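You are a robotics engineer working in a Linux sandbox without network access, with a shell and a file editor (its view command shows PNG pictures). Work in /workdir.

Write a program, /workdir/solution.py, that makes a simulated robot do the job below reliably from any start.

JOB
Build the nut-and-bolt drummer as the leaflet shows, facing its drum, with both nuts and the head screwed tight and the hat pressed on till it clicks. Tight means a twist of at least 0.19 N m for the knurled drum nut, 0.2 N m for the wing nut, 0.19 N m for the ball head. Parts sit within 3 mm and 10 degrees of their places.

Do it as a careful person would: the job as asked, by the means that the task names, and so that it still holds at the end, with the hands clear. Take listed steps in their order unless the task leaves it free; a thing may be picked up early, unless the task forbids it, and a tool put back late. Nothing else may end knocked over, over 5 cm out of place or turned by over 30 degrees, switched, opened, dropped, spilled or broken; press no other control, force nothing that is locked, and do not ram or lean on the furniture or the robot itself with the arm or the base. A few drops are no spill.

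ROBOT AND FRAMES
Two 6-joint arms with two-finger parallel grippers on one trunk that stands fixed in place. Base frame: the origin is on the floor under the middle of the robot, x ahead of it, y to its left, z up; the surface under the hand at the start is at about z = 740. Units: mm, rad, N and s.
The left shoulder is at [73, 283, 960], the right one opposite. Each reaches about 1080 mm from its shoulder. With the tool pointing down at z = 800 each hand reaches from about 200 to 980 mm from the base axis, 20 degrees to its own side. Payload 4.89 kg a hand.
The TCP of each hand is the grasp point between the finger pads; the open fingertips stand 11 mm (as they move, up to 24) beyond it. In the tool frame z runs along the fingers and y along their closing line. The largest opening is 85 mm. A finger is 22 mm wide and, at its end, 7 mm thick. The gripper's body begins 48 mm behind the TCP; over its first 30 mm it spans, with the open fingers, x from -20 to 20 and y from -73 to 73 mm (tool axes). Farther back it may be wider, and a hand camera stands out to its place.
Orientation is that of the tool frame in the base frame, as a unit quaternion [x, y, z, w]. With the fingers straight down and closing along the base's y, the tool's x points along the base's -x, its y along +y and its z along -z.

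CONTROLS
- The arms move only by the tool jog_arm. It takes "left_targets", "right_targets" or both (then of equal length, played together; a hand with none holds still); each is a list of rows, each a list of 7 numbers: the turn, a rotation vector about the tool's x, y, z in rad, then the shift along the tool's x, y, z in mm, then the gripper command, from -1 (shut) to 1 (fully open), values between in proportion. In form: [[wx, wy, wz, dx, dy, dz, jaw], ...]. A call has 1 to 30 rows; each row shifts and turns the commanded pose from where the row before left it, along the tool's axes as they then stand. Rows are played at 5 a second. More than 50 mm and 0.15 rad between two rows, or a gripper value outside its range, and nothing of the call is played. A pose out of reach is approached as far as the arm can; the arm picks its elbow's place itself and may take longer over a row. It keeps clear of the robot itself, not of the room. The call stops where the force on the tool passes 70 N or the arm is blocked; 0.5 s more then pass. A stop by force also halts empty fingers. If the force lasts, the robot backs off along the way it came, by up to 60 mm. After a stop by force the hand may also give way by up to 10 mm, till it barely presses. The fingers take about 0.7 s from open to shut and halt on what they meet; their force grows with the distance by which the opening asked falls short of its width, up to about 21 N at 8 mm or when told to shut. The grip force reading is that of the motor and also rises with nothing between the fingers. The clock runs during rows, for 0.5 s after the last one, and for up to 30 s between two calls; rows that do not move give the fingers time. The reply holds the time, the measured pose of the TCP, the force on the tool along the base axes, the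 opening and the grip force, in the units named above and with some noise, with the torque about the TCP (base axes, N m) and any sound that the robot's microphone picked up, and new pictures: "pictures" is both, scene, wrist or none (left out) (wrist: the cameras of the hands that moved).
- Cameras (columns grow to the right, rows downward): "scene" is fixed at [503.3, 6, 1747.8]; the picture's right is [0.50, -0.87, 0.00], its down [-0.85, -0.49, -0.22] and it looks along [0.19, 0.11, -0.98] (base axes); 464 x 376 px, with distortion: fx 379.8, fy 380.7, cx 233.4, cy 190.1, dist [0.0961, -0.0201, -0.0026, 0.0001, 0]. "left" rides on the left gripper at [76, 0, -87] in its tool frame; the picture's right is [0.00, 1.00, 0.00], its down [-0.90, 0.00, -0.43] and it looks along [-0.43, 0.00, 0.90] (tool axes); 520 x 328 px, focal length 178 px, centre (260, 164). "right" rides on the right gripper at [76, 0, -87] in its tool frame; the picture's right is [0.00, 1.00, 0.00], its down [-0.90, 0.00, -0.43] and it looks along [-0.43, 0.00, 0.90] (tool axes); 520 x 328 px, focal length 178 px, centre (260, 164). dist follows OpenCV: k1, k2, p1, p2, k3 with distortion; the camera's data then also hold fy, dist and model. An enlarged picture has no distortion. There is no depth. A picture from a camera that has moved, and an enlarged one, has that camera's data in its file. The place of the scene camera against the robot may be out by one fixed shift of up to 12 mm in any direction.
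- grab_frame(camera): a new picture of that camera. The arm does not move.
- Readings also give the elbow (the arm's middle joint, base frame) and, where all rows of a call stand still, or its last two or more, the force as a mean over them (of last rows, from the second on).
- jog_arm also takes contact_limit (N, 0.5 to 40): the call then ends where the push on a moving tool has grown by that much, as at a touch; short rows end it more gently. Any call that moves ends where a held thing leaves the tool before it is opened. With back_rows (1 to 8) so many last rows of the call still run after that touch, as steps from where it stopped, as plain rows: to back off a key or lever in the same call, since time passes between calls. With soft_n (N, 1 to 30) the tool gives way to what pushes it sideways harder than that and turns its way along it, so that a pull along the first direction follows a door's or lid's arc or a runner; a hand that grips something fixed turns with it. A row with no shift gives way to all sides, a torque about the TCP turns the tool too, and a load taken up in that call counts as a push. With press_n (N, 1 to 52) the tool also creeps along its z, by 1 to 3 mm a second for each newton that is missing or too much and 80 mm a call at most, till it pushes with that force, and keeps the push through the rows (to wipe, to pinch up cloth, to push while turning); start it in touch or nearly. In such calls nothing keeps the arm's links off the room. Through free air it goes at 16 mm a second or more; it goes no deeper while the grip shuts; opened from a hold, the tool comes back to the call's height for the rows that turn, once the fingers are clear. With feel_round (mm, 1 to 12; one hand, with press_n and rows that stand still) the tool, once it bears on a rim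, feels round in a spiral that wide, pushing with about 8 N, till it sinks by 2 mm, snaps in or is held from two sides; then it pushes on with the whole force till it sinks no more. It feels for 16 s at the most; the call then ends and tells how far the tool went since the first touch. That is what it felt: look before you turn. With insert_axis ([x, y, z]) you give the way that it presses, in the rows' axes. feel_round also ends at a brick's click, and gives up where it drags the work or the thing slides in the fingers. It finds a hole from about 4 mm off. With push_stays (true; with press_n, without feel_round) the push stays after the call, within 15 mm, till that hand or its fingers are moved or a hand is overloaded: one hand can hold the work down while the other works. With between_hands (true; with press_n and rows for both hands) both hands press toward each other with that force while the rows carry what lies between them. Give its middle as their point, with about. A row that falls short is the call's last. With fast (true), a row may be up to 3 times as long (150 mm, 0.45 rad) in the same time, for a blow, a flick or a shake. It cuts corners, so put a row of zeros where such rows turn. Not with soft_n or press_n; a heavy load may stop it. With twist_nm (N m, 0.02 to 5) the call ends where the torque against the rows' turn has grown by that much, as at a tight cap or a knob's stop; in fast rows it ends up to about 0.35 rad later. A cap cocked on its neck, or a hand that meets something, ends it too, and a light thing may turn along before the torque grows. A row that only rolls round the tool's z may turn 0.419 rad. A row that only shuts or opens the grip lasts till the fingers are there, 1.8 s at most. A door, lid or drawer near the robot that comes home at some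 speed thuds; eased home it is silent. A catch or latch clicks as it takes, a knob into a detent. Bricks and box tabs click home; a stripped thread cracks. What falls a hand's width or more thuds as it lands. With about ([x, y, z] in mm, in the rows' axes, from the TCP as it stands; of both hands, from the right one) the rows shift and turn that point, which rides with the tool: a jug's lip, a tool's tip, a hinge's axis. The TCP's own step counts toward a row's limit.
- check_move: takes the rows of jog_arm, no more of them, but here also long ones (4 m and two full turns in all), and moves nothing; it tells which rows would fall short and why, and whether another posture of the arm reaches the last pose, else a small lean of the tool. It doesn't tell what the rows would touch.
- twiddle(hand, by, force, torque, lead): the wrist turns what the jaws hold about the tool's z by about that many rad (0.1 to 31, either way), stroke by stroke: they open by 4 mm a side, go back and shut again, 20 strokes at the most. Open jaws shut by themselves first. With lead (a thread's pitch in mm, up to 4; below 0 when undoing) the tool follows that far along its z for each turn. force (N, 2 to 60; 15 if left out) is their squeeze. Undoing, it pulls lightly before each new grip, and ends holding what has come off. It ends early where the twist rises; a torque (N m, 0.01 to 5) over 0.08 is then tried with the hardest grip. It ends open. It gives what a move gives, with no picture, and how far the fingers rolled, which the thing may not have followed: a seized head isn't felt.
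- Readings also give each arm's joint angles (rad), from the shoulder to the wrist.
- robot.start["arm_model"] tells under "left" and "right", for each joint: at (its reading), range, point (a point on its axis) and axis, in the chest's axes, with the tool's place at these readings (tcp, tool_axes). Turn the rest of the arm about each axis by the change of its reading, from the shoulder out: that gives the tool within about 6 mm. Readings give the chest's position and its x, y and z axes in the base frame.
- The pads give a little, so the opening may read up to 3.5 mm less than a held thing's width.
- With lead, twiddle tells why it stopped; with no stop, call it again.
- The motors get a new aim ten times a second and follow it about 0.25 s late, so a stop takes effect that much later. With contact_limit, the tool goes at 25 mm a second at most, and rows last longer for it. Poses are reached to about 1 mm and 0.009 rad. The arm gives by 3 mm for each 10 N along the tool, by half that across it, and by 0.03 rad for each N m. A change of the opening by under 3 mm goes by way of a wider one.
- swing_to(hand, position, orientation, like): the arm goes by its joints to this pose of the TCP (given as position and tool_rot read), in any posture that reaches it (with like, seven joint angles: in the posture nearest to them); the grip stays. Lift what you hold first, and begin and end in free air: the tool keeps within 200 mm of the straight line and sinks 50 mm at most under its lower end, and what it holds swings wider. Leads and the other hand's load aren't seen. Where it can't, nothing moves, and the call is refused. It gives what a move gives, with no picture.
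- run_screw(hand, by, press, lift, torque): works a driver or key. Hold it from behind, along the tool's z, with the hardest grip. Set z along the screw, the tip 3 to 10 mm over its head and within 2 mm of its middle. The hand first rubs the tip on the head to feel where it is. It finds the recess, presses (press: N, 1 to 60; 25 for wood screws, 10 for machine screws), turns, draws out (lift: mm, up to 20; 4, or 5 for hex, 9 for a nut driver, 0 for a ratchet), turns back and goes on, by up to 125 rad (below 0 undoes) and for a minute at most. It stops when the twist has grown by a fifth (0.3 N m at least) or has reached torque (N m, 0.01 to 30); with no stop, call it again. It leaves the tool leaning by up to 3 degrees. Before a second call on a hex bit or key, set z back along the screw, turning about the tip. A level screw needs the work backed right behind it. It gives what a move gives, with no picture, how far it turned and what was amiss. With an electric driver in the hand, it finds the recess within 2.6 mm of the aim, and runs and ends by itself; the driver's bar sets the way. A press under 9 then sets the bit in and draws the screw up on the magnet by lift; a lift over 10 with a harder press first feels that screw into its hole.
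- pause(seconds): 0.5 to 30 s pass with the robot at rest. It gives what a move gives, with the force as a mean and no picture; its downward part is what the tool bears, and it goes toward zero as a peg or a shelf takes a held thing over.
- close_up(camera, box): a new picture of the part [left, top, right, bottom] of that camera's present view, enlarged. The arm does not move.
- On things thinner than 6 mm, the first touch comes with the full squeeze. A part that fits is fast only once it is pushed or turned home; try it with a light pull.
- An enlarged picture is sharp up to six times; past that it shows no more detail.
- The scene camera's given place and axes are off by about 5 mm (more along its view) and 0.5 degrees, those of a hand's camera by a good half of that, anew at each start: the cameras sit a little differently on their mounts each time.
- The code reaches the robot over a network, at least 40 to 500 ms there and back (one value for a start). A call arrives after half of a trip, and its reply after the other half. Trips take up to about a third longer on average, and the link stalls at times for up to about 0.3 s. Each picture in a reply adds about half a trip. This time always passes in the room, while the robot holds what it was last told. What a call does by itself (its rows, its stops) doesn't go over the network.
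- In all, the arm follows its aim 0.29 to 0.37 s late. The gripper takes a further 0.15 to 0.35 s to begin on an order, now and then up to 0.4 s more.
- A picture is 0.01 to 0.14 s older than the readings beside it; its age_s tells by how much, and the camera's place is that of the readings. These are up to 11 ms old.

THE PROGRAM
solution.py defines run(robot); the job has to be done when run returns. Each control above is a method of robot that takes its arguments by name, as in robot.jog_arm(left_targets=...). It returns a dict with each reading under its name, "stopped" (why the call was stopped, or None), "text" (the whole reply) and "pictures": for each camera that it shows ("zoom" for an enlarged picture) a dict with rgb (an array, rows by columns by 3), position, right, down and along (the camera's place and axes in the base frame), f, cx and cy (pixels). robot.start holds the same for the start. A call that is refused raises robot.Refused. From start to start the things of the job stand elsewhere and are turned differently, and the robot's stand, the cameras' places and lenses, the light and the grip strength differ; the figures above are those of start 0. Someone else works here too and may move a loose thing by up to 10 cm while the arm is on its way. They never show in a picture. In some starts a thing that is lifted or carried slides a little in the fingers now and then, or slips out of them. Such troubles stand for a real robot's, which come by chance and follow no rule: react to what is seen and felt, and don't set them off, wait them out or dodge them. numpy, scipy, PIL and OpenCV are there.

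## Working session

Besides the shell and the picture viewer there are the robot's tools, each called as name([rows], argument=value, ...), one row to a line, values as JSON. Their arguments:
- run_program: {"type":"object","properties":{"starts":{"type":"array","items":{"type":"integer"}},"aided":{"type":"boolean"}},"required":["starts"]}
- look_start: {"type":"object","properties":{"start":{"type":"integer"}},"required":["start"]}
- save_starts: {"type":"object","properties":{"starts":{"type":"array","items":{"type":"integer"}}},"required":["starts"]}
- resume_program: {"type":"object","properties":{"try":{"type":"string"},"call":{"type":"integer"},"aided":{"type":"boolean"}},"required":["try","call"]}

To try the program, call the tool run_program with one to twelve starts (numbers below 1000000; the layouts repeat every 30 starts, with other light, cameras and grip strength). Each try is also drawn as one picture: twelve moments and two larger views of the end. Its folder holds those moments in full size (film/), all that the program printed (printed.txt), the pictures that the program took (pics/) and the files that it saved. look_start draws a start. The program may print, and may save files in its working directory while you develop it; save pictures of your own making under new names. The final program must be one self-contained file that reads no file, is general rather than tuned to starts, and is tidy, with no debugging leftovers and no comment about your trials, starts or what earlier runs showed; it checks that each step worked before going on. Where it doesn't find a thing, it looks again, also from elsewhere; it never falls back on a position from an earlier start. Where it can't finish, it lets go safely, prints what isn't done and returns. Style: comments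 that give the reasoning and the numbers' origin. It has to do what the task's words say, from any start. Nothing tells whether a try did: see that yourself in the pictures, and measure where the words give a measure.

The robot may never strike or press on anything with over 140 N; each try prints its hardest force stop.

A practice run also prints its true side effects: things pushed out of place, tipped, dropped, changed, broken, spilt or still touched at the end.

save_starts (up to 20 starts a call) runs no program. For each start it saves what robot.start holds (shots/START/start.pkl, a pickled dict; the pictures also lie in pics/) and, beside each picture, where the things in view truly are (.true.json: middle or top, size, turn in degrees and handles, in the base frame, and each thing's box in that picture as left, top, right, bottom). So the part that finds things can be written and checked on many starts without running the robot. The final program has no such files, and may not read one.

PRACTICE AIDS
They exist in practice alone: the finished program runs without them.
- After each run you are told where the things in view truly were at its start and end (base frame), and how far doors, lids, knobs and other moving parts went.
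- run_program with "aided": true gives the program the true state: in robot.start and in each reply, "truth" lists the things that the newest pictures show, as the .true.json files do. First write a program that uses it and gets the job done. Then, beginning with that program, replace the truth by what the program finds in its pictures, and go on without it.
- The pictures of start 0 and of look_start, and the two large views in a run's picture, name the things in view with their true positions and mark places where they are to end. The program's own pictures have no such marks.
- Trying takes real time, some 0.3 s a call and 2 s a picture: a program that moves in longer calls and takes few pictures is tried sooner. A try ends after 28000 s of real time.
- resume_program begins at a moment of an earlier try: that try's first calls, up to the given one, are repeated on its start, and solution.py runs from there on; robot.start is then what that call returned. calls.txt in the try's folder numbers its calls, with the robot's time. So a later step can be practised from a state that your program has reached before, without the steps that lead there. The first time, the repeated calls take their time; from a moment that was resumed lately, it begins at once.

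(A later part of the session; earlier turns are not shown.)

```bash
cd /workdir; cat src/h_scout.py; cat src/f_bench.py
```

```text
# ----------------------------------------------------------------------------
# Looking round with the hand cameras.
# ----------------------------------------------------------------------------

SURE = 0.36         # a support that wrong matches hardly ever reach
LIKELY = 0.27       # the least support of a right match, in poor light or half hidden
FAINT = 0.2         # the same from one side, between the fingers
BALL = sphere_points(30)
THREE_SIDES = [heading(245 * DEG, 36 * DEG), heading(115 * DEG, 36 * DEG), heading(np.pi, 3 * DEG)]
LOW_SIDES = [heading(215 * DEG, 55 * DEG), heading(145 * DEG, 55 * DEG)]    # these show heights best


class Scout:
    """Keeps the bench's picture up to date, and only one arm at a time over it."""

    def __init__(self, robot):
        self.arms = Arm(robot, "left"), Arm(robot, "right")
        self.bench, self.parts = Bench(), kit()
        self.arm = self.arms[1]
        self.calibrated = set()

    def relief(self, but=None):
        # Until the leaflet is found, the hands stay as high as they start.
        return Relief.level(TABLE + 280) if self.bench.leaflet is None else self.bench.relief(but)

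    def park(self):
        self.arm.travel(shift(apply(self.arm.kinematics.mirror, (450, 480, TABLE + 325))) @ DOWN, self.relief(), OPEN)

    def use(self, arm):
        if arm is not self.arm:
            self.park()
            self.arm = arm
        if self.bench.leaflet is not None and arm not in self.calibrated:
            self.calibrate()

    def face(self, target, direction, distance, yaw=None):
        """Bring the camera to a viewpoint; False if there is none."""
        relief = self.relief()
        T = self.arm.viewpoint(target, direction, distance, relief, yaw)
        if T is not None:
            self.arm.travel(T, relief, OPEN if self.arm.load is None else None)
        return T is not None

    def get_bearings(self):
        """Find the mat, the base on it and the leaflet behind it."""
        bench = self.bench
        self.use(self.arms[0])
        for x, y in ((600, 30), (500, 250), (500, -150), (750, 100)):
            self.arm.travel(shift((x, y, TABLE + 410)) @ turn(-0.15 * Y) @ DOWN, self.relief())
            bench.mat = find_mat(self.arm.look())
            if bench.mat is not None:
                break
        else:
            raise Trouble("the mat with the kit is not to be seen")
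        self.find_base()
        self.find_leaflet()
        self.calibrate()
        self.face(bench.mat[:3, 3], Z, 450)
        bench.mat[2, 3] = bench.base[2, 3]
        bench.mat = fit(bench.mat_shape, bench.mat, [self.arm.look(apply(bench.mat, 1.1 * bench.mat_shape.corners))],
                        (10, 6, 4, 4), (bench.mat, STANDING))
        self.find_leaflet()

    def find_base(self):
        bench, shape = self.bench, self.bench.drummer()
        for azimuth in (180, 130, 230):
            self.face(bench.mat[:3, 3], heading(azimuth * DEG, 20 * DEG), 440)
            view = self.arm.look(apply(bench.mat, lattice((-170, 130), (-220, 220), [0])))
            # The plate looks the same from either end; only a close fit of the posts tells them apart.
            options = [slide(shape, bench.mat, view, 150, np.arange(first, first + 180, 4) * DEG) for first in (0, 180)]
            score, T = best((support(shape, fit(shape, shake(shape, T, [view], 6), [view]), [view]), T) for T in options)
            log('base', T[:3, 3], score) #DEV
            if score > LIKELY:
                bench.base = fit(shape, T, [view], (6, 5, 4, 3, 2), (T, STANDING))
                return
        raise Trouble("the drummer's base is not to be seen")

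    def find_leaflet(self):
        shape, behind = self.bench.leaflet_shape, self.bench.mat @ shift((MAT[0] / 2 + 60, 0, -MAT[2]))
        for azimuth in (180, 150, 210):
            self.face(apply(behind, shape.middle), heading(azimuth * DEG, 35 * DEG), 480)
            view = self.arm.look(apply(behind, shape.middle + 1.5 * (shape.corners - shape.middle)))
            T = slide(shape, behind, view, 140, np.arange(-30, 31) * DEG)
            T = fit(shape, T, [view], (10, 6, 4, 4), (T, STANDING))
            log('leaflet', T[:3, 3], rotvec_of(T) / DEG, support(shape, T, [view])) #DEV
            if support(shape, fit(shape, T, [view], (8, 6, 4, 4)), [view]) > LIKELY:
                self.bench.leaflet = T
                return
        raise Trouble("the leaflet, which the arms must keep clear of, is not to be seen")

    def calibrate(self):
        """Learn how the camera sits on its mount, and the base's exact pose, from seven sides."""
        arm, bench = self.arm, self.bench
        wide, close = [], []
        for azimuth, tilt, distance, yaw in ((180, 15, 260, 0), (0, 0, 190, 100), (90, 38, 200, 40), (0, 0, 170, 0),
                                             (270, 38, 200, -40), (0, 0, 190, -100), (180, 40, 210, 0)):
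            if self.face(apply(bench.base, 70 * Z), heading(azimuth * DEG, tilt * DEG), distance, yaw * DEG):
                wide.append(arm.look(apply(bench.base, lattice((-95, 95), (-50, 50), (0, 60))), bench.assembly()))
                close += [arm.look(apply(bench.base, [(x, 0, top - 10)]), bench.assembly())
                          for x, top in (FIGURE, CYMBAL)]
        # The plate's lone edges can't be mistaken for each other, so it leads the way.
        T, correction = fit_camera(plate(Shape(2.0, 2.0)), bench.base, wide, arm.correction, (12, 12, 8, 8, 5, 3, 2))
        T, correction = fit_camera(bench.base_shape, T, wide + close, correction,
                                   (2, 1.5, 1, 1, 0.7, 0.7, 0.5, 0.5, 0.4))
        log('cal', arm.side, T[:3, 3], rotvec_of(T) / DEG, correction[:3, 3], rotvec_of(correction) / DEG, len(wide), support(bench.base_shape, T, close)) #DEV
        if len(wide) < 4 or support(bench.base_shape, T, close) < LIKELY:
            raise Trouble(f"the {arm.side} camera could not be calibrated")
        arm.correction, bench.base = correction, T
        self.calibrated.add(arm)

    def photograph(self, places, radius, distance):
        """For each of some places that lie close together, views from three sides."""
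        blockers = [(self.bench, np.eye(4))]
        views = [[self.arm.look(place + radius * BALL, blockers) for place in places]
                 for direction in THREE_SIDES if self.face(np.mean(places, 0), direction, distance)]
        if not views:
            raise Mishap(f"the {self.arm.side} camera can't get near")
        return list(zip(*views))

    def nearer_arm(self, place):
        """The arm to look at a place with; the one in use is kept while it reaches well."""
        reach = [np.hypot(*(apply(arm.kinematics.mirror, place) - arm.kinematics.pivot)[:2]) for arm in self.arms]
        return self.arm if reach[self.arms.index(self.arm)] < 780 else self.arms[int(np.argmin(reach))]

    def survey(self, near=None, lean=Z, least=LIKELY):
        """Go over the bench, or the patches near a place, and name the things not yet known."""
        bench, half = self.bench, np.array([85, 100])
        rows = lattice((300, 100, -100, -300), (-205, -35, 135), [0])[:, [1, 0, 2]].reshape(4, 3, 3)
        rows[1::2] = rows[1::2, ::-1]
        places = []
        for centre in apply(bench.mat, rows.reshape(-1, 3)):
            if near is None or (abs(centre - near)[:2] < half + 115).all():
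                self.use(self.nearer_arm(centre))
                if self.face(centre, lean, 380, 0):
                    view = self.arm.look(centre + lattice(*zip(-half - 25, half + 50), [0]))
                    places += bench.strays(view, centre, half)
        log('places', *[p[:2].round() for p in places]) #DEV
        candidates = []
        while places:
            places.sort(key=lambda place: np.linalg.norm(place - self.arm.pose[:3, 3]))
            first = places[0]
            group = [place + 12 * Z for place in places if np.linalg.norm(place - first) < 150]
            places = [place for place in places if np.linalg.norm(place - first) >= 150]
            with suppress(Mishap):      # a place out of reach must not keep the others from being named
                candidates += self.candidates(group)
        # The best matches go first; no part can be in two places, nor two parts in one.
        named = set()
        for score, T, part in sorted(candidates, key=lambda candidate: -candidate[0]):
            if part not in named and score > (SURE if part in bench.loose else least) and bench.is_free(part, T):
                named.add(part)
                elsewhere = np.linalg.norm(part.middle(T) - part.middle(bench.loose.get(part, T))) > 10
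                if not (elsewhere and self.inspect(part)):      # it has moved only if its old place is empty
                    bench.loose[part] = T
                log('  named', part.name, round(score, 2), part.middle(T), round(angle(T[:3, 2], Z) / DEG)) #DEV

    def candidates(self, group):
        """(score, pose, part) for all that might lie at some places close together."""
        self.use(self.nearer_arm(np.mean(group, 0)))
        for place, views in zip(group, self.photograph(group, 50, 290)):
            if not all(view.shows(place + 15 * BALL).all() for view in views):      # at the group's rim
                views, = self.photograph([place], 50, 290)
            yield from ((*match, part) for part in self.parts if part not in self.bench.built
                        for match in self.bench.matches(part, views, place, 3))

    def inspect(self, part, arm=None, least=LIKELY):
        """Measure a loose part from close by; forget its pose if it is no longer there."""
        last = self.bench.loose[part]
        self.use(arm or self.nearer_arm(part.middle(last)))
        views, = self.photograph([part.middle(last)], part.shape.radius + 12, 210)
        score, T = best(self.bench.matches(part, views, part.middle(last), 8, [last]))
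        log('inspect', part.name, round(score, 2), part.middle(T), part.middle(T) - part.middle(last), round(angle(T[:3, 2], Z) / DEG)) #DEV
        del self.bench.loose[part]
        if score > least and self.bench.is_free(part, T):
            self.bench.loose[part] = T
        return part in self.bench.loose

    def look_at(self, part, T):
        return [self.arm.look(part.middle(T) + (part.shape.radius + 8) * BALL, self.bench.things(but=part))]

    def look_at_base(self, part, T):
        """A view of the whole base and a sharper one of the part's post, with the part at T in the way."""
        bench, (x, top) = self.bench, part.post
        blockers = [*bench.assembly(but=part), (part.shape, T)]
        return [self.arm.look(apply(bench.base, points), blockers)
                for points in (1.1 * bench.base_shape.corners, lattice((x - 25, x + 25), (-25, 25), (PLATE, top)))]

    def track_base(self, views):
        """Follow the base, which stands loose and creeps as it is worked on."""
        bench, shape = self.bench, self.bench.base_shape
        matches = []
        for reach in (0, 4):
            T = shake(shape, bench.base, views, reach) if reach else bench.base
            T = fit(shape, T, views, (2, 1.5, 1, 1), (bench.base, STANDING))
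            log('base', views[0].file, reach, round(support(shape, T, views), 2), (T - bench.base)[:2, 3], rotvec_of(T @ inverse(bench.base))[2:] / DEG) #DEV
            # Its long straight edges match others by chance, so a move needs the more support.
            matches.append((support(shape, T, views) - 0.01 * reach, T))
            if matches[-1][0] > SURE:
                break
        score, T = best(matches)
        if score < FAINT:
            self.find_base()
            raise Mishap("the base wasn't where it had stood")
        bench.base = T

    def find_on_post(self, part):
        """Measure a part that should be on its post, and return how far it is over its seat."""
        bench = self.bench
        guess, close, wide = bench.built[part], [], []
        for side in LOW_SIDES:
            if self.face(part.middle(bench.base @ guess), side, 200):
                close += self.look_at(part, bench.base @ guess)
                wide += self.look_at_base(part, bench.base @ guess)
        if not close:
            raise Mishap(f"the {self.arm.side} camera can't get near")
        self.track_base(wide)
        for view in wide:
            view.blockers[-1] = bench.base_shape, bench.base
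        # If it isn't where it was left, it may have stuck anywhere along the post.
        for views, lifts in ((close, (0, 3, -3)), (wide, np.arange(0, part.reach + 3, 3) + part.seat - guess[2, 3])):
            options = [fit(part.shape, shake(part.shape, T, views, 2.5), views, prior=(T, ON_A_POST))
                       for T in (shift(lift * Z) @ bench.base @ guess for lift in lifts)]
            score, T = best((support(part.shape, T, views), T) for T in options)
            log('on post', views[0].file, round(score, 2), (inverse(bench.base @ seat_pose(part)) @ T)[:3, 3], rotvec_of(inverse(bench.base @ guess) @ T) / DEG) #DEV
            [show(v, [(part.shape, T)]) for v in views]; tru(self, part.name) #DEV
            x, y, z = (inverse(bench.base) @ T)[:3, 3]
            if score > LIKELY and np.hypot(x - part.post[0], y) < 4.5:
                bench.built[part] = inverse(bench.base) @ T
                return z - part.seat
        del bench.built[part]
        raise Mishap("it isn't on its post")


# ----------------------------------------------------------------------------
# The workbench: what stands where, as far as it has been seen.
# ----------------------------------------------------------------------------

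TABLE = 740.0       # the table's height as given; the base, once measured, refines it


def chroma(rgb):
    """Red against green and blue against green, which shadows hardly change."""
    logs = np.log(rgb + 8)
    return logs[..., ::2] - logs[..., 1:2]


def find_mat(view):
    """The mat's pose, from the one green patch of its size, or None."""
    green = (chroma(view.blurred(1)) < (-0.1, 0.05)).all(2).astype(np.uint8)
    for contour in cv2.findContours(green, cv2.RETR_EXTERNAL, cv2.CHAIN_APPROX_NONE)[0]:
        border = view.ground(contour[:, 0], TABLE + MAT[2])
        centre, size, degrees = cv2.minAreaRect(border[:, :2].astype(np.float32))
        if np.allclose(sorted(size), MAT[:2], rtol=0.12):
            yaw = (degrees + 90 * (size[0] > size[1]) + 90) % 180 - 90
            return shift((*centre, TABLE + MAT[2])) @ turn(Z * yaw * DEG)
    return None


def disc(radius):
    return cv2.getStructuringElement(cv2.MORPH_ELLIPSE, (2 * radius + 1,) * 2)


class Bench:
    """The poses of the mat, the base, the leaflet and the parts, and the clutter round them."""

    def __init__(self):
        self.mat_shape, self.base_shape, self.leaflet_shape = mat_shape(), base_shape(), leaflet_shape()
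        self.mat = self.base = self.leaflet = None
        self.clutter = {}       # for each patch looked at, points on top of its large things
        self.loose = {}         # part: pose
        self.built = {}         # part: pose on the base
        self.tried = []         # tool pose and width of each grasp so far

    def floor(self, points, margin=0):
        """The height of the mat or the table under the points, with the mat grown by margin."""
        on_mat = (abs(apply(inverse(self.mat), points)[..., :2]) < np.divide(MAT[:2], 2) + margin).all(-1)
        return self.mat[2, 3] - MAT[2] * ~on_mat

    def off_the_edge(self, points, eye):
        """Whether points are seen clear of the mat's edge, which bears out any shape laid along it."""
        hits = (eye + (points - eye) * (self.mat[2, 3] - down - eye[2]) / (points - eye)[:, 2:] for down in (0, MAT[2]))
        return np.all([self.floor(hit, -2) == self.floor(hit, 2) for hit in hits], 0)

    def hides(self, points, eye):
        """Whether the mat stands between the eye and points that lie low beside it."""
        top = self.mat[2, 3]
        hits = eye + (points - eye) * (top - eye[2]) / (points - eye)[:, 2:]
        return (np.maximum(points[:, 2], self.floor(points)) < top) & (self.floor(hits) == top)

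    def assembly(self, but=None):
        return [(part.shape, self.base @ T) for part, T in self.built.items() if part is not but]

    def drummer(self):
        """The base with all that is on it so far."""
        return Group(self.base_shape, [(part.shape, T) for part, T in self.built.items()])

    def things(self, but=None):
        """(shape, pose) of the base and the parts."""
        return [(self.base_shape, self.base), *self.assembly(but),
                *((part.shape, T) for part, T in self.loose.items() if part is not but)]

    def relief(self, but=None):
        """The heights of everything but one part."""
        top = lattice(*(np.arange(-size / 2, size / 2, 0.7) for size in MAT[:2]), [0.0])
        for x, y, radius, height in PEGS:
            top[np.hypot(top[:, 0] - x, top[:, 1] - y) < radius, 2] = height
        points = [apply(self.mat, top), *self.clutter.values(),
                  *(apply(T, shape.skin) for shape, T in self.things(but))]
        if self.leaflet is not None:
            points.append(apply(self.leaflet @ LEAFLET_LEAN,
                                lattice(np.arange(0, 298, 1.4), np.arange(-210, 210, 0.7), [0])))
        return Relief.level(self.mat[2, 3] - MAT[2]).raised(np.vstack(points))

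    def strays(self, view, centre, half):
        """Places in a patch of the bench with edges that no known thing explains.

        Large things beside the mat (baskets, shirts) are noted as clutter on the way.
        """
        axes = [np.arange(-h - 45, h + 46.0) for h in half]     # with a border, to judge sizes
        points = centre + lattice(*axes, [0])
        on_plate = (abs(apply(inverse(self.base), points)[:, :2]) < np.subtract(PLATE_HALF, 4)).all(1)
        points[:, 2] = self.floor(points) + PLATE * on_plate + 0.5

        def picture(values):
            return np.reshape(values, (len(axes[0]), len(axes[1]), -1)).astype(np.float32).squeeze()
        view.blockers += [(self.mat_shape, self.mat), *self.things()]
        if self.leaflet is not None:
            view.blockers.append((self.leaflet_shape, self.leaflet))
        shown = cv2.erode(picture(view.shows(points)), disc(5)) > 0
        on_mat, at_mat, near_mat = (picture(self.floor(points, m) == self.mat[2, 3]) > 0 for m in (-4, 5, 25))
        rgb = cv2.remap(view.blurred(0.8), picture(view.project(points)[0]), None, cv2.INTER_LINEAR)

        # The strip round the mat shows the wood's hue in this light. Its grain is up
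        # to 0.07 off that; white plastic, the next most like it, is 0.2 off.
        hues, strip = chroma(rgb), shown & near_mat & ~at_mat
        wood = np.linalg.norm(hues - np.median(hues[strip], 0), axis=2) < 0.11 if strip.any() else shown
        large = cv2.morphologyEx(picture(shown & ~at_mat & ~wood), cv2.MORPH_CLOSE, disc(3))
        large = cv2.morphologyEx(large, cv2.MORPH_OPEN, disc(28), borderValue=0)
        inward = cv2.distanceTransform(large.astype(np.uint8), cv2.DIST_L2, 3).ravel()
        # Rims are up to 60 mm high and heaps up to 120; what is seen may lie at any such height.
        foot, height = points[inward > 0], (57 + inward[inward > 0]).clip(62, 120)
        self.clutter[tuple(centre.round())] = np.vstack([
            foot + (view.eye - foot) * (1, 1, 0) * h / (view.eye[2] - foot[:, 2:]) + np.outer(height, Z)
            for h in (0, 60)])

        gx, gy = np.gradient(np.log(rgb + DARK) @ CONTRASTS, axis=(0, 1))
        edges = (dot(gx, gx) + dot(gy, gy) > 0.09 ** 2) & shown & (on_mat | ~at_mat) \
            & (cv2.dilate(large, disc(6)) == 0)
        crowd = cv2.GaussianBlur(picture(edges), (0, 0), 10)
        peaks = (crowd == cv2.dilate(crowd, disc(12))) & (crowd > 0.08)
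        return list(points[peaks.ravel() & (abs(points - centre)[:, :2] <= np.add(half, 6)).all(1)])

    def rests(self, part, T):
        """A factor, 1 where the part at T lies on the mat, the table, the base's plate or a peg."""
        corners, middle = apply(T, part.shape.corners), part.middle(T)
        sunk = (self.floor(corners, -2) - corners[:, 2]).max()
        afloat = corners[:, 2].min() - self.floors(middle, part.shape.radius)[1]
        return 1 - 0.1 * np.clip(max(sunk, afloat) - 2.5, 0, 4)

    def floors(self, place, radius):
        """The lowest and the highest level that a part within radius of place may rest on."""
        low, high = self.floor(place, -radius), self.floor(place, radius)
        x, y, _ = apply(inverse(self.mat), place)
        perches = [height for px, py, _, height in PEGS if np.hypot(x - px, y - py) < radius]
        x, y, _ = apply(inverse(self.base), place)
        perches += [top for px, top in (FIGURE, DRUM, CYMBAL, HEAD_PEG) if np.hypot(x - px, y) < radius + 20]
        return low, high + max([PLATE * (np.abs([x, y]) < np.add(PLATE_HALF, radius)).all(), *perches])

    def matches(self, part, views, place, count, hints=()):
        """(score, pose) for the likeliest poses of the part near place, and for those hinted at."""
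        guesses = part.stencils.guesses(views, place, self.floors(place, part.shape.radius + 10), count)
        found = []
        for T in [*hints, *(shake(part.shape, T, views, 1.5 * part.stencils.cell)
                            for match, T in guesses if match > 0.24)]:
            T = fit(part.shape, shake(part.shape, T, views, 1.5), views)
            found.append((support(part.shape, T, views, self.off_the_edge) * self.rests(part, T), part.righted(T)))
        return found

    def is_free(self, part, T):
        """Whether the part could be at T without sharing its room with a known thing."""
        points = apply(T, part.cloud[::4])
        return all((shape.depth(apply(inverse(other), points)) > -0.5).mean() < 0.12
                   for shape, other in self.things(but=part)
                   if np.linalg.norm(apply(other, shape.middle) - part.middle(T)) < shape.radius + part.shape.radius)
```

```bash
cd /workdir; cat src/a_geometry.py; cat src/e_arm.py; cat dev/lint.py dev/ed.py; tail -5 src/b_shape.py
```

```text
"""Build the nut-and-bolt drummer.

The leaflet's order is: drum, skin and knurled nut on the middle post; tube,
cymbal and wing nut on the outer post; then stool, legs, spring, arms, head and
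hat on the square post, with the legs and the arms toward the drum.

The bores have about 0.4 mm of play, far less than the cameras' given places are
off. So each hand's camera is first calibrated on the drummer's base, and all
things are then measured by fitting the edges of their shapes to close-ups.
For each part the program

1. measures it anew, and plans a grasp that suits both where it lies and its post
   (a part that lies badly is first stood up on the mat);
2. carries it over, sees how it sits in the fingers and where the base now stands;
3. feels it onto its post, and screws it tight or presses it on if it needs that;
4. lets go, and measures it on its post before going on.

After any mishap the hand is emptied safely, and the part is looked for again.
"""

import itertools
from contextlib import suppress
from dataclasses import dataclass
from functools import cached_property, lru_cache, reduce
from typing import NamedTuple

import cv2
import numpy as np
from scipy.ndimage import map_coordinates
from scipy.sparse import csr_matrix
from scipy.spatial import ConvexHull, KDTree
from scipy.spatial.transform import Rotation

# ----------------------------------------------------------------------------
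# Rigid motions. A pose is a 4 x 4 matrix; lengths are in mm, angles in rad.
# ----------------------------------------------------------------------------

X, Y, Z = np.eye(3)
DEG = np.pi / 180


def unit(v):
    v = np.asarray(v, float)
    return v / (np.linalg.norm(v, axis=-1, keepdims=True) + 1e-12)


def dot(a, b):
    return np.einsum("...i,...i->...", a, b)


def pose(rotation=np.eye(3), position=(0, 0, 0)):
    T = np.eye(4)
    T[:3, :3], T[:3, 3] = rotation, position
    return T


def shift(v):
    return pose(position=v)


def turn(rotvec):
    return pose(cv2.Rodrigues(np.asarray(rotvec, float))[0])


def inverse(T):
    return pose(T[:3, :3].T, -T[:3, :3].T @ T[:3, 3])


def apply(T, points):
    return np.asarray(points) @ T[:3, :3].T + T[:3, 3]


def rotvec_of(T):
    return Rotation.from_matrix(T[:3, :3]).as_rotvec()


def turn_about(point, rotvec):
    return shift(point) @ turn(rotvec) @ shift(-np.asarray(point))


def angle(a, b):
    return np.arccos(np.clip(dot(unit(a), unit(b)), -1, 1))


def square_to(v):
    """Some unit vector at right angles to v."""
    return unit(np.cross(v, X if abs(unit(v)[0]) < 0.8 else Y))


def swing(a, b):
    """The rotation vector of the shortest turn from direction a to direction b."""
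    axis = np.cross(unit(a), unit(b))
    return angle(a, b) * (unit(axis) if np.linalg.norm(axis) > 1e-9 else square_to(a))


def heading(azimuth, tilt=np.pi / 2):
    """The unit vector that leans from the vertical by tilt toward azimuth."""
    return np.array([np.cos(azimuth) * np.sin(tilt), np.sin(azimuth) * np.sin(tilt), np.cos(tilt)])


def sphere_points(n):
    """n directions spread evenly (a Fibonacci spiral)."""
    k = np.arange(n) + 0.5
    return heading(k * np.pi * (3 - 5 ** 0.5), np.arccos(1 - 2 * k / n)).T


def lattice(*axes):
    return np.stack(np.meshgrid(*axes, indexing="ij"), -1).reshape(-1, len(axes))


# ----------------------------------------------------------------------------
# The arms.
# ----------------------------------------------------------------------------

DOWN = pose(np.diag([-1.0, 1, -1]))     # fingers down, the camera on the robot's side
OPEN = 85.0
SAG = 20.0      # mm kept free under a carried part, which may slide down in the fingers
GIVE = 0.3      # mm by which the arm gives for each newton along the tool
BRUSH = 2.0     # N sideways that show a contact: four times the noise of a reading


class Trouble(Exception):
    """The job can't go on."""


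class Mishap(Trouble):
    """A step didn't work, but is worth another go after a new look."""


class Kinematics:
    """Closed-form joint angles of one arm, in the posture that it starts in."""

    def __init__(self, model, chest):
        point, axis, tcp = np.array(model["point"]), np.array(model["axis"]), np.array(model["tcp"])
        # The right arm is the mirror image of the left one, so all is worked out for the left.
        self.mirror = np.diag([1, np.sign(point[0, 1]), 1, 1])
        self.pivot = apply(self.mirror, point[0] + chest)
        self.offset = abs((tcp - point[0]) @ axis[1])
        self.upper, self.fore = (np.linalg.norm(np.cross(point[b] - point[a], axis[1]))
                                 for a, b in ((1, 3), (3, 4)))
        self.link = abs((tcp - point[4]) @ axis[5])
        self.tool = np.linalg.norm(np.cross(tcp - point[5], axis[5]))
        self.range = np.delete(model["range"], 2, 0)
        # The elbow keeps off its stretched singularity and off the fold where the hand meets the arm.
        self.range[2] = 0.1, 2.66

    def solve(self, T, roomy=False):
        """The six angles and points along the wrist and forearm, or None out of reach.

        A roomy pose leaves the joints enough play for small corrections.
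        """
        T = self.mirror @ T @ self.mirror
        x, z = T[:3, 0], T[:3, 2]
        wrist = T[:3, 3] - self.tool * z - self.pivot
        distance = np.hypot(*wrist[:2])
        if distance < 1.5 * self.offset:
            return None
        pan = np.arctan2(wrist[1], wrist[0]) + np.arcsin(self.offset / distance)
        ahead, aside = heading(pan), heading(pan + np.pi / 2)
        link = unit(np.cross(z, aside))
        inner = wrist - self.link * link
        u, v = inner @ ahead, inner[2]
        cos = (u * u + v * v - self.upper ** 2 - self.fore ** 2) / (2 * self.upper * self.fore)
        if abs(cos) > 1 or abs(z @ aside) > 0.95:
            return None
        elbow = np.arccos(cos)
        lift = np.arctan2(u, v) - np.arctan2(self.fore * np.sin(elbow), self.upper + self.fore * cos)
        q = np.array([-pan, lift, elbow, lift + elbow - np.arctan2(-link[2], link @ ahead),
                      np.pi / 2 + np.arcsin(z @ aside), np.arctan2(np.cross(link, x) @ z, -link @ x)])
        if (q < self.range[:, 0] + roomy * np.array([.04, .04, .2, .04, .04, .1])).any() \
                or (q > self.range[:, 1] - roomy * np.array([.04, .04, .04, .04, .04, .1])).any():
            return None
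        back = -(ahead * np.sin(lift + elbow) + Z * np.cos(lift + elbow))
        end = inner + self.offset * aside
        spine = [wrist + 60 * z, wrist, (wrist + inner) / 2, inner, (inner + end) / 2,
                 *(end + back * d for d in (0, 70, 140, 210))]
        return q, apply(self.mirror, np.array(spine) + self.pivot)

    def orientation(self, q):
        """The tool's orientation at the joint angles q."""
        T = turn(-Z * q[0]) @ turn(Y * (q[1] + q[2] - q[3])) @ turn(X * (q[4] - np.pi / 2)) \
            @ turn(Z * q[5]) @ DOWN
        return self.mirror @ T @ self.mirror


def fingertip(opening):
    """How far the fingertips stand beyond the TCP: they swing on 57 mm links, from 11 to 24 mm."""
    return np.sqrt(57.0 ** 2 - (opening / 2 - 5.5) ** 2) - 32.6


def finger_boxes(opening):
    """Boxes (x0, x1, y0, y1, z0, z1) round the +y finger: pad, its backing, then the linkage."""
    y, z = opening / 2, fingertip(opening)
    return [(-11, 11, y, y + 7.5, z - 38, z),
            (-8, 8, y + 7, y + 14.5, z - 25, z - 6),
            (-8, 8, y + 7, y + 18, z - 40, z - 25),
            (-20, 20, y + 1.5, y + 15, z - 55, z - 39),
            (-14, 14, y + 7, y + 31, z - 58, z - 42),
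            (-20, 20, 0, max(63, y + 31), -95, -48)]


def box_skin(box, spacing):
    axes = [np.linspace(a, b, int(np.ceil((b - a) / spacing)) + 1) for a, b in np.reshape(box, (3, 2))]
    points = lattice(*axes)
    return points[((points == box[::2]) | (points == box[1::2])).any(1)]


def both_fingers(points):
    return np.vstack([points, points * (1, -1, 1)])


# The hand behind the fingers, measured in a picture from the other hand: the round
# housing, the camera, its stalk and the small box opposite.
HOUSING = np.vstack([
    [38 * heading(a) + z * Z for a in np.arange(0, 6.2, 0.24) for z in np.arange(-80, -200, -9)],
    box_skin((61, 97, -15, 15, -112, -77), 8), box_skin((36, 65, -6, 6, -120, -98), 8),
    box_skin((-54, -29, -22, 22, -118, -76), 8)])
LINK_BALL = 55 * sphere_points(50)      # the wrist and the forearm are about 100 mm thick


@lru_cache(maxsize=None)
def finger_clouds(opening):
    """Points on the slim ends of the fingers, and on their linkage."""
    boxes = finger_boxes(opening)
    return (both_fingers(np.vstack([box_skin(b, 2.5) for b in boxes[:3]])),
            both_fingers(np.vstack([box_skin(b, 5.5) for b in boxes[3:]])))


class Relief:
    """The height of the table and all on it, in 1 mm cells, to keep the arms clear of it."""

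    CORNER, CELLS = np.array([100, -800]), (1250, 1700)

    def __init__(self, heights):
        self.heights = heights
        self._widened = {}

    @classmethod
    def level(cls, z):
        return cls(np.full(cls.CELLS, z, np.float32))

    def cells(self, points):
        row, column = ((points[..., k] + (0.5 - self.CORNER[k])).astype(int) for k in (0, 1))
        return row * self.CELLS[1] + column

    def raised(self, points):
        """A copy that reaches up to these points."""
        heights = self.heights.copy()
        np.maximum.at(heights.ravel(), self.cells(points).clip(0, heights.size - 1), points[:, 2].astype(np.float32))
        return Relief(heights)

    def height(self, points, margin=0):
        """The greatest height within margin mm of each point."""
        if margin not in self._widened:
            form = cv2.MORPH_ELLIPSE if 1 < margin < 10 else cv2.MORPH_RECT
            self._widened[margin] = cv2.dilate(
                self.heights, cv2.getStructuringElement(form, (2 * margin + 1,) * 2))
        return self._widened[margin].take(self.cells(points), mode="clip")

    def gap(self, points, margin=0):
        return (points[:, 2] - self.height(points, margin)).min()


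class Arm:
    """One arm with its gripper and its camera."""

    CAMERA = pose(np.array([[0, 1, 0], [-0.903, 0, -0.43], [-0.43, 0, 0.903]]).T, (76.3, 0, -86.4))
    PICTURE = np.array([520, 328])

    def __init__(self, robot, side):
        self.robot, self.side = robot, side
        self.kinematics = Kinematics(robot.start["arm_model"][side], robot.start["chest position"])
        self.focal = robot.start["pictures"][side]["f"]
        self.correction = np.eye(4)     # from the camera's given pose to its true one
        self.aim = OPEN                 # the opening asked for
        self.load = None                # points of what is held, in the tool frame
        self.clicked = False            # whether a catch has been heard to take
        self.read(robot.start)
        self.commanded = self.pose      # the pose that the next row starts from
        # The camera's given place and the tool's reading differ by a fixed shift of a millimetre or two.
        self.bias = robot.start["pictures"][side]["position"] - (self.pose @ self.CAMERA)[:3, 3]

    def read(self, reply):
        def value(name):
            return np.array(reply[f"{self.side}_{name}"])
        self.pose = pose(Rotation.from_quat(value("tool_rot")).as_matrix(), value("position"))
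        self.opening = float(value("opening"))
        # The mean over still rows is good to 0.1 N, a single reading to 0.5 N.
        self.force = value("mean force" if f"{self.side}_mean force" in reply else "wrist_force")
        self.torque = value("wrist_torque")
        return reply

    def fits(self, T, relief, openings=None, spare=0, load=None, roomy=True):
        """Whether the arm reaches T and is clear of the relief there, with spare mm in hand."""
        if load is not None and relief.gap(apply(T, load), spare) < SAG:
            return False
        # The margins grow with the distance from the fingertips, as the hand's model gets rougher.
        for opening in openings or (self.opening,):
            tips, linkage = finger_clouds(round(opening))
            if relief.gap(apply(T, tips), 1 + spare) < 0.5 + spare \
                    or relief.gap(apply(T, linkage), 3 + spare) < 2 + spare:
                return False
        if relief.gap(apply(T, HOUSING), 6 + spare) < 4 + spare:
            return False
        solution = self.kinematics.solve(T, roomy)
        return solution is not None and relief.gap((solution[1][:, None] + LINK_BALL).reshape(-1, 3), 15) > 5

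    def rows(self, path):
        jaw = float(np.clip(self.aim / OPEN * 2 - 1, -1, 1))
        steps = (inverse(a) @ b for a, b in zip([self.commanded, *path], path))
        return [[*rotvec_of(step).tolist(), *step[:3, 3].tolist(), jaw] for step in steps]

    def play(self, path, rest=2, **options):
        """Follow a list of poses, then stand for some rows, since the arm lags its aim.

        Returns why the move was stopped, or None.
        """
        path = [*path, *[path[-1] if len(path) else self.commanded] * rest]
        rows = self.rows(path)
        for first in range(0, len(rows), 30):
            try:
                reply = self.read(self.robot.jog_arm(**{f"{self.side}_targets": rows[first:first + 30]}, **options))
            except self.robot.Refused as refusal:
                self.reckon([self.commanded, *path])
                raise Mishap(f"the {self.side} arm refused a move ({refusal})") from refusal
            self.clicked |= any(sound in str(reply.get("heard")) for sound in ("click", "snap"))
            if reply["stopped"]:
                break
        path = [self.commanded, *path] if reply["stopped"] else path[-1:] * 2
        if "press_n" in options:    # the aim has crept along the tool, to as far past the hand as the arm gives
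            crept = apply(inverse(path[-1]), self.pose[:3, 3] - GIVE * self.force)[2]
            path = [T @ shift(crept * Z) for T in path]
        self.reckon(path)
        if "is now the measured" in reply["text"]:
            self.commanded = self.pose
        return reply["stopped"]

    def reckon(self, path):
        """Keep track of the commanded pose, which a call leaves somewhere on its path.

        The hand lands up to 0.7 mm off it, anew with each move; counting rows from
        the reading would add one such error to the next.
        """
        def distance(T):
            return np.linalg.norm((T - self.pose) * (60, 60, 60, 1))
        T = min((T for a, b in zip(path, path[1:]) for T in [a, *self.line(a, b, 0.2, 0.005)]), key=distance)
        share = np.interp(distance(T), (1, 3), (0.15, 1))   # far off, the robot has set it anew
        self.commanded = moved(T, T[:3, 3], share * np.r_[rotvec_of(self.pose @ inverse(T)), (self.pose - T)[:3, 3]])

    def line(self, a, b, step=45.0, turn_step=0.14):
        """Poses along the straight way from a to b, within a row's limits."""
        way, rotvec = b[:3, 3] - a[:3, 3], rotvec_of(b @ inverse(a))
        n = int(max(1, np.ceil(np.linalg.norm(way) / step), np.ceil(np.linalg.norm(rotvec) / turn_step)))
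        return [shift(way * k / n) @ turn_about(a[:3, 3], rotvec * k / n) @ a for k in range(1, n + 1)]

    def sweep(self, a, b):
        """As line, but turning the way the joints do, so that the wrist stays in its range."""
        ends = [self.kinematics.solve(T) for T in (a, b)]
        if any(end is None for end in ends):
            return None
        for n in itertools.count(int(np.linalg.norm(b[:3, 3] - a[:3, 3]) / 49) + 1):
            path = [shift(a[:3, 3] + t * (b - a)[:3, 3])
                    @ self.kinematics.orientation(ends[0][0] + t * (ends[1][0] - ends[0][0]))
                    for t in np.arange(1, n) / n] + [b]
            if all(np.trace(p[:3, :3].T @ q[:3, :3]) > 1 + 2 * np.cos(0.147)
                   for p, q in zip([a, *path], path)):
                return path

    def go(self, T, step=45.0, **options):
        return self.play(self.line(self.commanded, T, step), **options)

    def route(self, T, relief, opening):
        """A clear way to T in two lists of poses: up as far as needed; then across and down."""
        def lifted(end, z):
            higher = shift(Z * max(0, z - end[2, 3])) @ end
            return higher if self.kinematics.solve(higher, roomy=True) else end

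        start, a, b = self.commanded, self.commanded, T
        for z in min(start[2, 3], T[2, 3]) + np.arange(0, 400, 15):
            a, b = lifted(a, z), lifted(b, z)
            across = self.sweep(a, b)
            if across is None:
                continue
            checks = [p for u, v in zip([a, *across], across) for p in self.line(u, v, 16)]
            if self.fits(a, relief, None, 8, self.load, False) \
                    and all(self.fits(p, relief, (opening,), 8, self.load, False) for p in [a, *checks]):
                # A still row at each corner keeps the lagging arm from cutting it.
                return (self.line(start, a) + [a] if a[2, 3] > start[2, 3] else [],
                        across + ([b] + self.line(b, T, 30) if b[2, 3] > T[2, 3] else []))
        raise Mishap(f"the {self.side} hand has no clear way")

    def travel(self, T, relief, opening=None):
        """Go to T over everything; the fingers take on a new opening only once they are up in the clear."""
        for _ in range(3):
            rise, rest = self.route(T, relief, opening or self.opening)
            if opening in (None, self.aim):
                stopped = self.play(rise + rest)
            else:
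                stopped = (rise and self.play(rise, 0)) or self.grip(opening) \
                    or self.play(self.line(self.commanded, rest[0]) + rest[1:])
            if stopped:
                raise Mishap(f"the {self.side} hand was {stopped.split(';')[0]}")
            if np.linalg.norm((self.pose - T)[:3, 3]) < 5:
                return
        raise Mishap(f"the {self.side} hand falls short")

    def grip(self, opening):
        self.aim = opening
        return self.play([], 1)

    def centre(self, T, point, tolerance):
        """Nudge the hand sideways till a point of the tool frame is right over where it would be at T.

        The joints move in steps of 0.1 degrees, so each nudge lands up to 0.7 mm off anew.
        Returns the direction in which something in the way pushes the hand, or None.
        """
        for left in range(5, -1, -1):
            if np.hypot(*self.force[:2]) > BRUSH:
                return unit(self.force * (1, 1, 0))
            miss = (apply(self.pose, point) - apply(T, point)) * (1, 1, 0)
            if np.linalg.norm(miss) < tolerance or not left:
                return None
            self.go(shift(-0.7 * miss.clip(-2, 2)) @ self.commanded, rest=1)

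    def roll(self, T):
        """How far the wrist is rolled about the tool's z from the middle of its range, at an upright pose."""
        wrist = apply(self.kinematics.mirror, T[:3, 3]) - self.kinematics.pivot
        pan = np.arctan2(wrist[1], wrist[0]) + np.arcsin(self.kinematics.offset / np.hypot(*wrist[:2]))
        return (self.kinematics.mirror[1, 1] * pan - np.arctan2(T[1, 0], T[0, 0])) % (2 * np.pi) - np.pi

    def spin(self, by, step, **options):
        """Roll about the tool's z, by step rad a row at most."""
        return self.play([self.commanded @ turn(Z * a) for a in np.linspace(0, by, int(abs(by) / step) + 2)[1:]],
                         **options)

    def look(self, points=None, blockers=()):
        """A picture, enlarged as far as still shows the points."""
        if points is None:
            picture = self.robot.grab_frame(camera=self.side)["pictures"][self.side]
        else:
            q = apply(inverse(self.pose @ self.CAMERA @ self.correction), points)
            pixels = np.clip(self.PICTURE / 2 + self.focal * q[:, :2] / np.maximum(q[:, 2:], 1),
                             0, self.PICTURE)
            half = np.clip((np.ptp(pixels, axis=0) / self.PICTURE).max(), 1 / 6, 1) * self.PICTURE / 2
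            middle = np.clip((pixels.min(0) + pixels.max(0)) / 2, half, self.PICTURE - half)
            box = np.r_[middle - half, middle + half].round(2).tolist()
            picture = self.robot.close_up(camera=self.side, box=box)["pictures"]["zoom"]
        return View(picture, self.bias, self.correction, [(Fingers(self.opening), self.pose), *blockers])

    def viewpoint(self, target, direction, distance, relief, yaw=None):
        """The handiest pose from which the camera sees target from about that direction."""
        now = np.arctan2(-self.pose[1, 0], -self.pose[0, 0])
        yaws = np.arange(-3, 4) * 30 * DEG if yaw is None else yaw * np.array([1, 0.8, 0.6])
        home = unit(apply(self.kinematics.mirror, self.kinematics.pivot) + 500 * Z - target)
        options = []
        # Rows 55 to 150 of the picture are well clear of the fingers and of its border.
        for rank, way in enumerate([direction, unit(direction + 0.4 * Z), unit(direction + 0.5 * home),
                                    unit(direction + 1.5 * home), unit(direction + 2 * Z), home]):
            for roll, col, row in itertools.product(yaws, (-0.6, -0.3, 0, 0.3, 0.6), (-0.6, -0.35, -0.08)):
                T = turn(Z * roll) @ DOWN
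                lean = swing(T[:3, :3] @ self.CAMERA[:3, :3] @ (col, row, 1), -way)
                T = turn(lean) @ T
                T = shift(target + distance * way - apply(T, self.CAMERA[:3, 3])) @ T
                options.append((2 * rank + np.linalg.norm(lean) + 0.5 * abs(col) + 0.5 * abs(row + 0.35)
                                + (0.3 * abs(roll - now) + 0.2 * abs(roll) if yaw is None
                                   else 2 * abs(roll - yaw)), T))
        for _, T in sorted(options, key=lambda option: option[0]):
            if self.fits(T, relief, (self.opening, OPEN), 10, self.load):
                return T
        return None


class Fingers:
    """The hand's own fingers, as something that blocks its camera's sight."""

    def __init__(self, opening):
        boxes = np.reshape(finger_boxes(opening), (-1, 3, 2)) + (-0.4, 0.4)
        self.boxes = np.vstack([boxes, boxes * np.array([1, -1, 1])[:, None]])

    def hides(self, points, eye):
        t = (self.boxes[:, None] - eye[:, None]) / (points - eye + 1e-9)[:, :, None]
        enter, leave = t.min(3).max(2), t.max(3).min(2)
        return ((enter < leave) & (enter < 1) & (leave > 0)).any(0)

import ast,glob,collections,re
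for f in sorted(glob.glob('/workdir/src/*.py')):
    for i,l in enumerate(open(f),1):
        if len(l.rstrip())>120 and not l.rstrip().endswith('#DEV'): print(f[13:],i,len(l),l.strip()[:60])
src=''.join(l for f in sorted(glob.glob('/workdir/src/*.py')) for l in open(f) if not l.rstrip().endswith('#DEV'))
t=ast.parse(src);loads=collections.Counter();defs=set()
for n in ast.walk(t):
    if isinstance(n,ast.Name): loads[n.id]+=isinstance(n.ctx,ast.Load);defs.add(n.id)
    if isinstance(n,ast.Attribute): loads[n.attr]+=isinstance(n.ctx,ast.Load);defs.add(n.attr)
    if isinstance(n,(ast.FunctionDef,ast.ClassDef)): defs.add(n.name)
    if isinstance(n,ast.alias): defs.add(n.asname or n.name)
print('unused',[d for d in defs if not loads[d] and not d.startswith('_')])
for fn in ast.walk(t):
    if isinstance(fn,ast.FunctionDef):
        L={n.id for n in ast.walk(fn) if isinstance(n,ast.Name) and isinstance(n.ctx,ast.Load)}
        S={n.id for n in ast.walk(fn) if isinstance(n,ast.Name)}|{a.arg for a in fn.args.args}
        if S-L-{'_','self'}: print(fn.name,S-L-{'_','self'})
print(len(src.splitlines()),'lines')
def sub(f,a,b):
    f='/workdir/'+f;s=open(f).read(); assert s.count(a)==1,(f,a,s.count(a)); open(f,'w').write(s.replace(a,b))
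            rows = np.c_[apply(T, rows[:, :3]), rows[:, 3:6] @ T[:3, :3].T, rows[:, 6]]
            for other, back in ((other, inverse(U)) for other, U in self.members if other is not shape):
                rows = rows[~other.hides(apply(back, rows[:, :3]), apply(back, eye))]
            seen.append(rows)
        return np.vstack(seen)
```

```bash
cd /workdir; cat lg.sh; ls runs | tail -30; for s in 37 45 46; do echo == $s; grep -n "wing nut" runs/030_start$s/log.txt | grep -E "plan|MISHAP|held|inspect|set down|last look" | cut -c1-260 | head -30; done
```

```text
#!/bin/bash
# lg.sh rundir [grep -v pattern]
grep -v -E "named|places${2:+|$2}" /workdir/runs/$1/log.txt | sed "s/'//g; s/name: //; s/TRUTH//; s/_zoom.png//; s/np.float64//g; s/\.0\b//g; s/  */ /g; s/stopped in row.*measured one/STOP/; s/centre: //; s/foot_top_z: //" | cut -c1-${W:-200}
020_start12
020_start14
020_start19
020_start3
020_start4
020_start8
021_start1
022_start1
023_start1
024_start1
025_start12
025_start14
025_start19
025_start3
025_start4
025_start8
027_start30
027_start31
027_start35
027_start37
027_start40
027_start41
028_start30
029_start30
030_start30
030_start37
030_start43
030_start45
030_start46
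030_start48
== 37
105: 1039 inspect wing nut 0.59 [625.16  10.64 759.83] [-0.5   0.57  0.02] 0
142: 1195 MISHAP wing nut the fingers are 23 mm apart, not 32
146: 1207 MISHAP wing nut it isn't on its post
151: 1273 inspect wing nut 0.6 [499.42   1.13 757.58] [-0.28 -0.07  0.22] 88
154: 1301 MISHAP wing nut the left hand was stopped in row 8 (left hand): the held thing left the tool
157: 1372 inspect wing nut 0.54 [503.08  -3.09 757.38] [-0.24 -0.02 -0.33] 85
162: 1416 MISHAP wing nut it has turned in the fingers
163: 1432 inspect wing nut 0.63 [509.8  -59.19 756.99] [-0.12  0.61  0.06] 91
168: 1477 inspect wing nut 0.52 [515.7  -84.98 759.51] [ 4.35  4.7  -1.22] 1
== 45
106: 1124 inspect wing nut 0.42 [605.22 -75.47 748.15] [ 0.28  0.17 -0.87] 1
109: 1136 MISHAP wing nut the fingers are 23 mm apart, not 32
110: 1146 inspect wing nut 0.46 [604.96 -74.83 748.81] [-0.26  0.64  0.67] 1
113: 1156 MISHAP wing nut the fingers are 23 mm apart, not 32
114: 1166 inspect wing nut 0.34 [611.33 -75.97 748.16] [ 6.37 -1.14 -0.66] 1
117: 1178 MISHAP wing nut the fingers are 22 mm apart, not 32
118: 1191 inspect wing nut 0.02 [611.56 -78.23 747.88] [ 0.23 -2.26 -0.28] 13
121: 1251 inspect wing nut 0.63 [594.65 -83.77 745.79] [-0.18 -0.2   0.97] 90
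126: 1299 inspect wing nut 0.58 [788.59   4.01 759.14] [-0.84  5.51 -3.  ] 0
== 46
106: 1093 inspect wing nut 0.52 [533.45  -5.91 760.  ] [-0.11  0.47 -0.01] 1
109: 1110 MISHAP wing nut the left hand was stopped in row 10 (left hand): the held thing left the tool
113: 1121 MISHAP wing nut it isn't on its post
116: 1166 inspect wing nut 0.56 [533.57  -8.66 757.22] [-0.11 -0.08  0.06] 90
121: 1213 inspect wing nut 0.53 [ 566.4  -111.61  759.76] [ 5.03 -2.81 -1.09] 1
```

```bash
cd /workdir; cat dev/rec.py dev/x2.py dev/x3.py; cat sum.sh
```

```text
# ---- dev recorder ----
import os, pickle, time, traceback
cv2.setNumThreads(1)
_LOG=open('log.txt','w'); _T0=time.time()
np.set_printoptions(precision=2,suppress=True,linewidth=200)
def log(*a): print('%5.0f'%(time.time()-_T0),*a,file=_LOG,flush=True)
TAG=['']
_look=Arm.look
def _rec(self,points=None,blockers=()):
    v=_look(self,points,blockers)
    f=sorted((x for x in os.listdir('pics') if x.endswith('.png')),key=lambda x:int(x.split('_')[0]))[-1]
    v.file=f
    with open('views.pkl','ab') as o: pickle.dump(dict(file=f,tag=TAG[0],side=self.side,pose=self.pose,opening=self.opening,correction=self.correction,bias=self.bias),o)
    return v
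Arm.look=_rec
class Spy:
    def __init__(s,robot): s._r=robot;s.start=robot.start;s.Refused=robot.Refused;s.n=0
    def __getattr__(s,name):
        f=getattr(s._r,name)
        def call(**k):
            s.n+=1;r=f(**k)
            if name in('close_up','grab_frame'): return r
            side=k.get('hand') or ('left' if 'left_targets' in k else 'right')
            o={a:b for a,b in k.items() if 'targets' not in a and a!='hand'}
            extra=r['text'].split('chest axes')[-1].split('\n',1)[1:] if 'chest axes' in r['text'] else [r['text']]
            g=lambda x:r.get(side+'_'+x)
            with open('calls.log','a') as F: print(s.n,'t',r.get('time'),name,side[0],len(k.get(side+'_targets',[])),o or '','p',g('position'),'o',g('opening'),g('finger_force'),'F',g('wrist_force'),'M',g('wrist_torque'),'q',g('joint angles'),' '.join(extra).replace('\n',' | '),file=F)
            with open('rows.pkl','ab') as F: pickle.dump((s.n,side,k,g('position'),g('tool_rot'),r['stopped'],' '.join(extra)),F)
            return r
        return call
os.makedirs('fits',exist_ok=True)
def show(view,items):
    im=cv2.resize(view.rgb.astype(np.uint8),None,fx=2,fy=2,interpolation=cv2.INTER_CUBIC)
    for shape,T in items:
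        for p in (view.outline(shape,T)[1]+.5)*2: cv2.circle(im,(int(p[0]),int(p[1])),1,(255,0,255),-1)
    cv2.imwrite('fits/'+view.file.split('_')[0]+'.jpg',im[...,::-1])
class _P(pickle.Pickler):
    def persistent_id(s,o):
        if isinstance(o,Spy): return ('robot',)
        if isinstance(o,Part): return ('part',o.name)
        if isinstance(o,Arm): return ('arm',o.side)
        if isinstance(o,Plan): return ('plan',vars(o))
def save(s,name,**extra):
    r=s.arm.robot
    with open('state_%s.pkl'%name,'wb') as f:
        pickle.dump({k:v for k,v in s.start0.items()},f)
        _P(f).dump(dict(s={k:v for k,v in vars(s).items() if k not in('bench','start0')},b={k:v for k,v in vars(s.bench).items() if 'shape' not in k},arms=[{k:v for k,v in vars(a).items() if k!='kinematics'} for a in s.arms],extra=extra,n=r.n))
    log('SAVED',name,r.n)
def fresh(robot):
    s=Builder(Spy(robot));s.start0=dict(robot.start);return s
def restore(robot,path):
    r=Spy(robot);f=open('/workdir/runs/'+path+'.pkl','rb');r.start=pickle.load(f);s=Builder(r);s.start0=r.start
    class U(pickle.Unpickler):
        def persistent_load(u,i): return r if i[0]=='robot' else Plan(**i[1]) if i[0]=='plan' else next(p for p in s.parts if p.name==i[1]) if i[0]=='part' else s.arms[i[1]=='right']
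    d=U(f).load();vars(s).update(d['s']);vars(s.bench).update(d['b']);r.n=d['n']
    for a,v in zip(s.arms,d['arms']):
        vars(a).update(v)
        if a.side+'_position' in robot.start: a.read(robot.start)
        if 'commanded' not in v: a.commanded=a.pose
    return s,d['extra']
def tru(s,*names):
    r=s.arm.robot.grab_frame(camera=s.arm.side)
    for t in r.get('truth') or []:
        if any(n in t['name'] for n in names): log('   TRUTH',{k:v for k,v in t.items() if k not in('box','size','boxes')})
def run(robot):
    s=fresh(robot)
    try: s.build();print('BUILT');log('BUILT')
    except Exception: log(traceback.format_exc());print('FAILED')
    save(s,'end');s.park()
def run(robot):
    s,_=restore(robot,'027_start30/state_2')
    try:
        while s.to_do:
            save(s, str(12 - len(s.to_do)));TAG[0]=s.to_do[0].name
            print(s.to_do[0].name,s.install(s.to_do[0]));s.to_do.pop(0)
            if len(s.to_do)==9: break
    except Exception: log(traceback.format_exc());print('FAILED')
    save(s,'end')
#!/bin/bash
for r in /workdir/runs/$1_*; do echo "== $(basename $r) saved $(grep -c SAVED $r/log.txt) pecks $(grep -c peck $r/log.txt) $(tail -1 $r/printed.txt | cut -c1-150)"; grep -E "MISHAP|Trouble|Error|final False" $r/log.txt | cut -c1-130; done
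```

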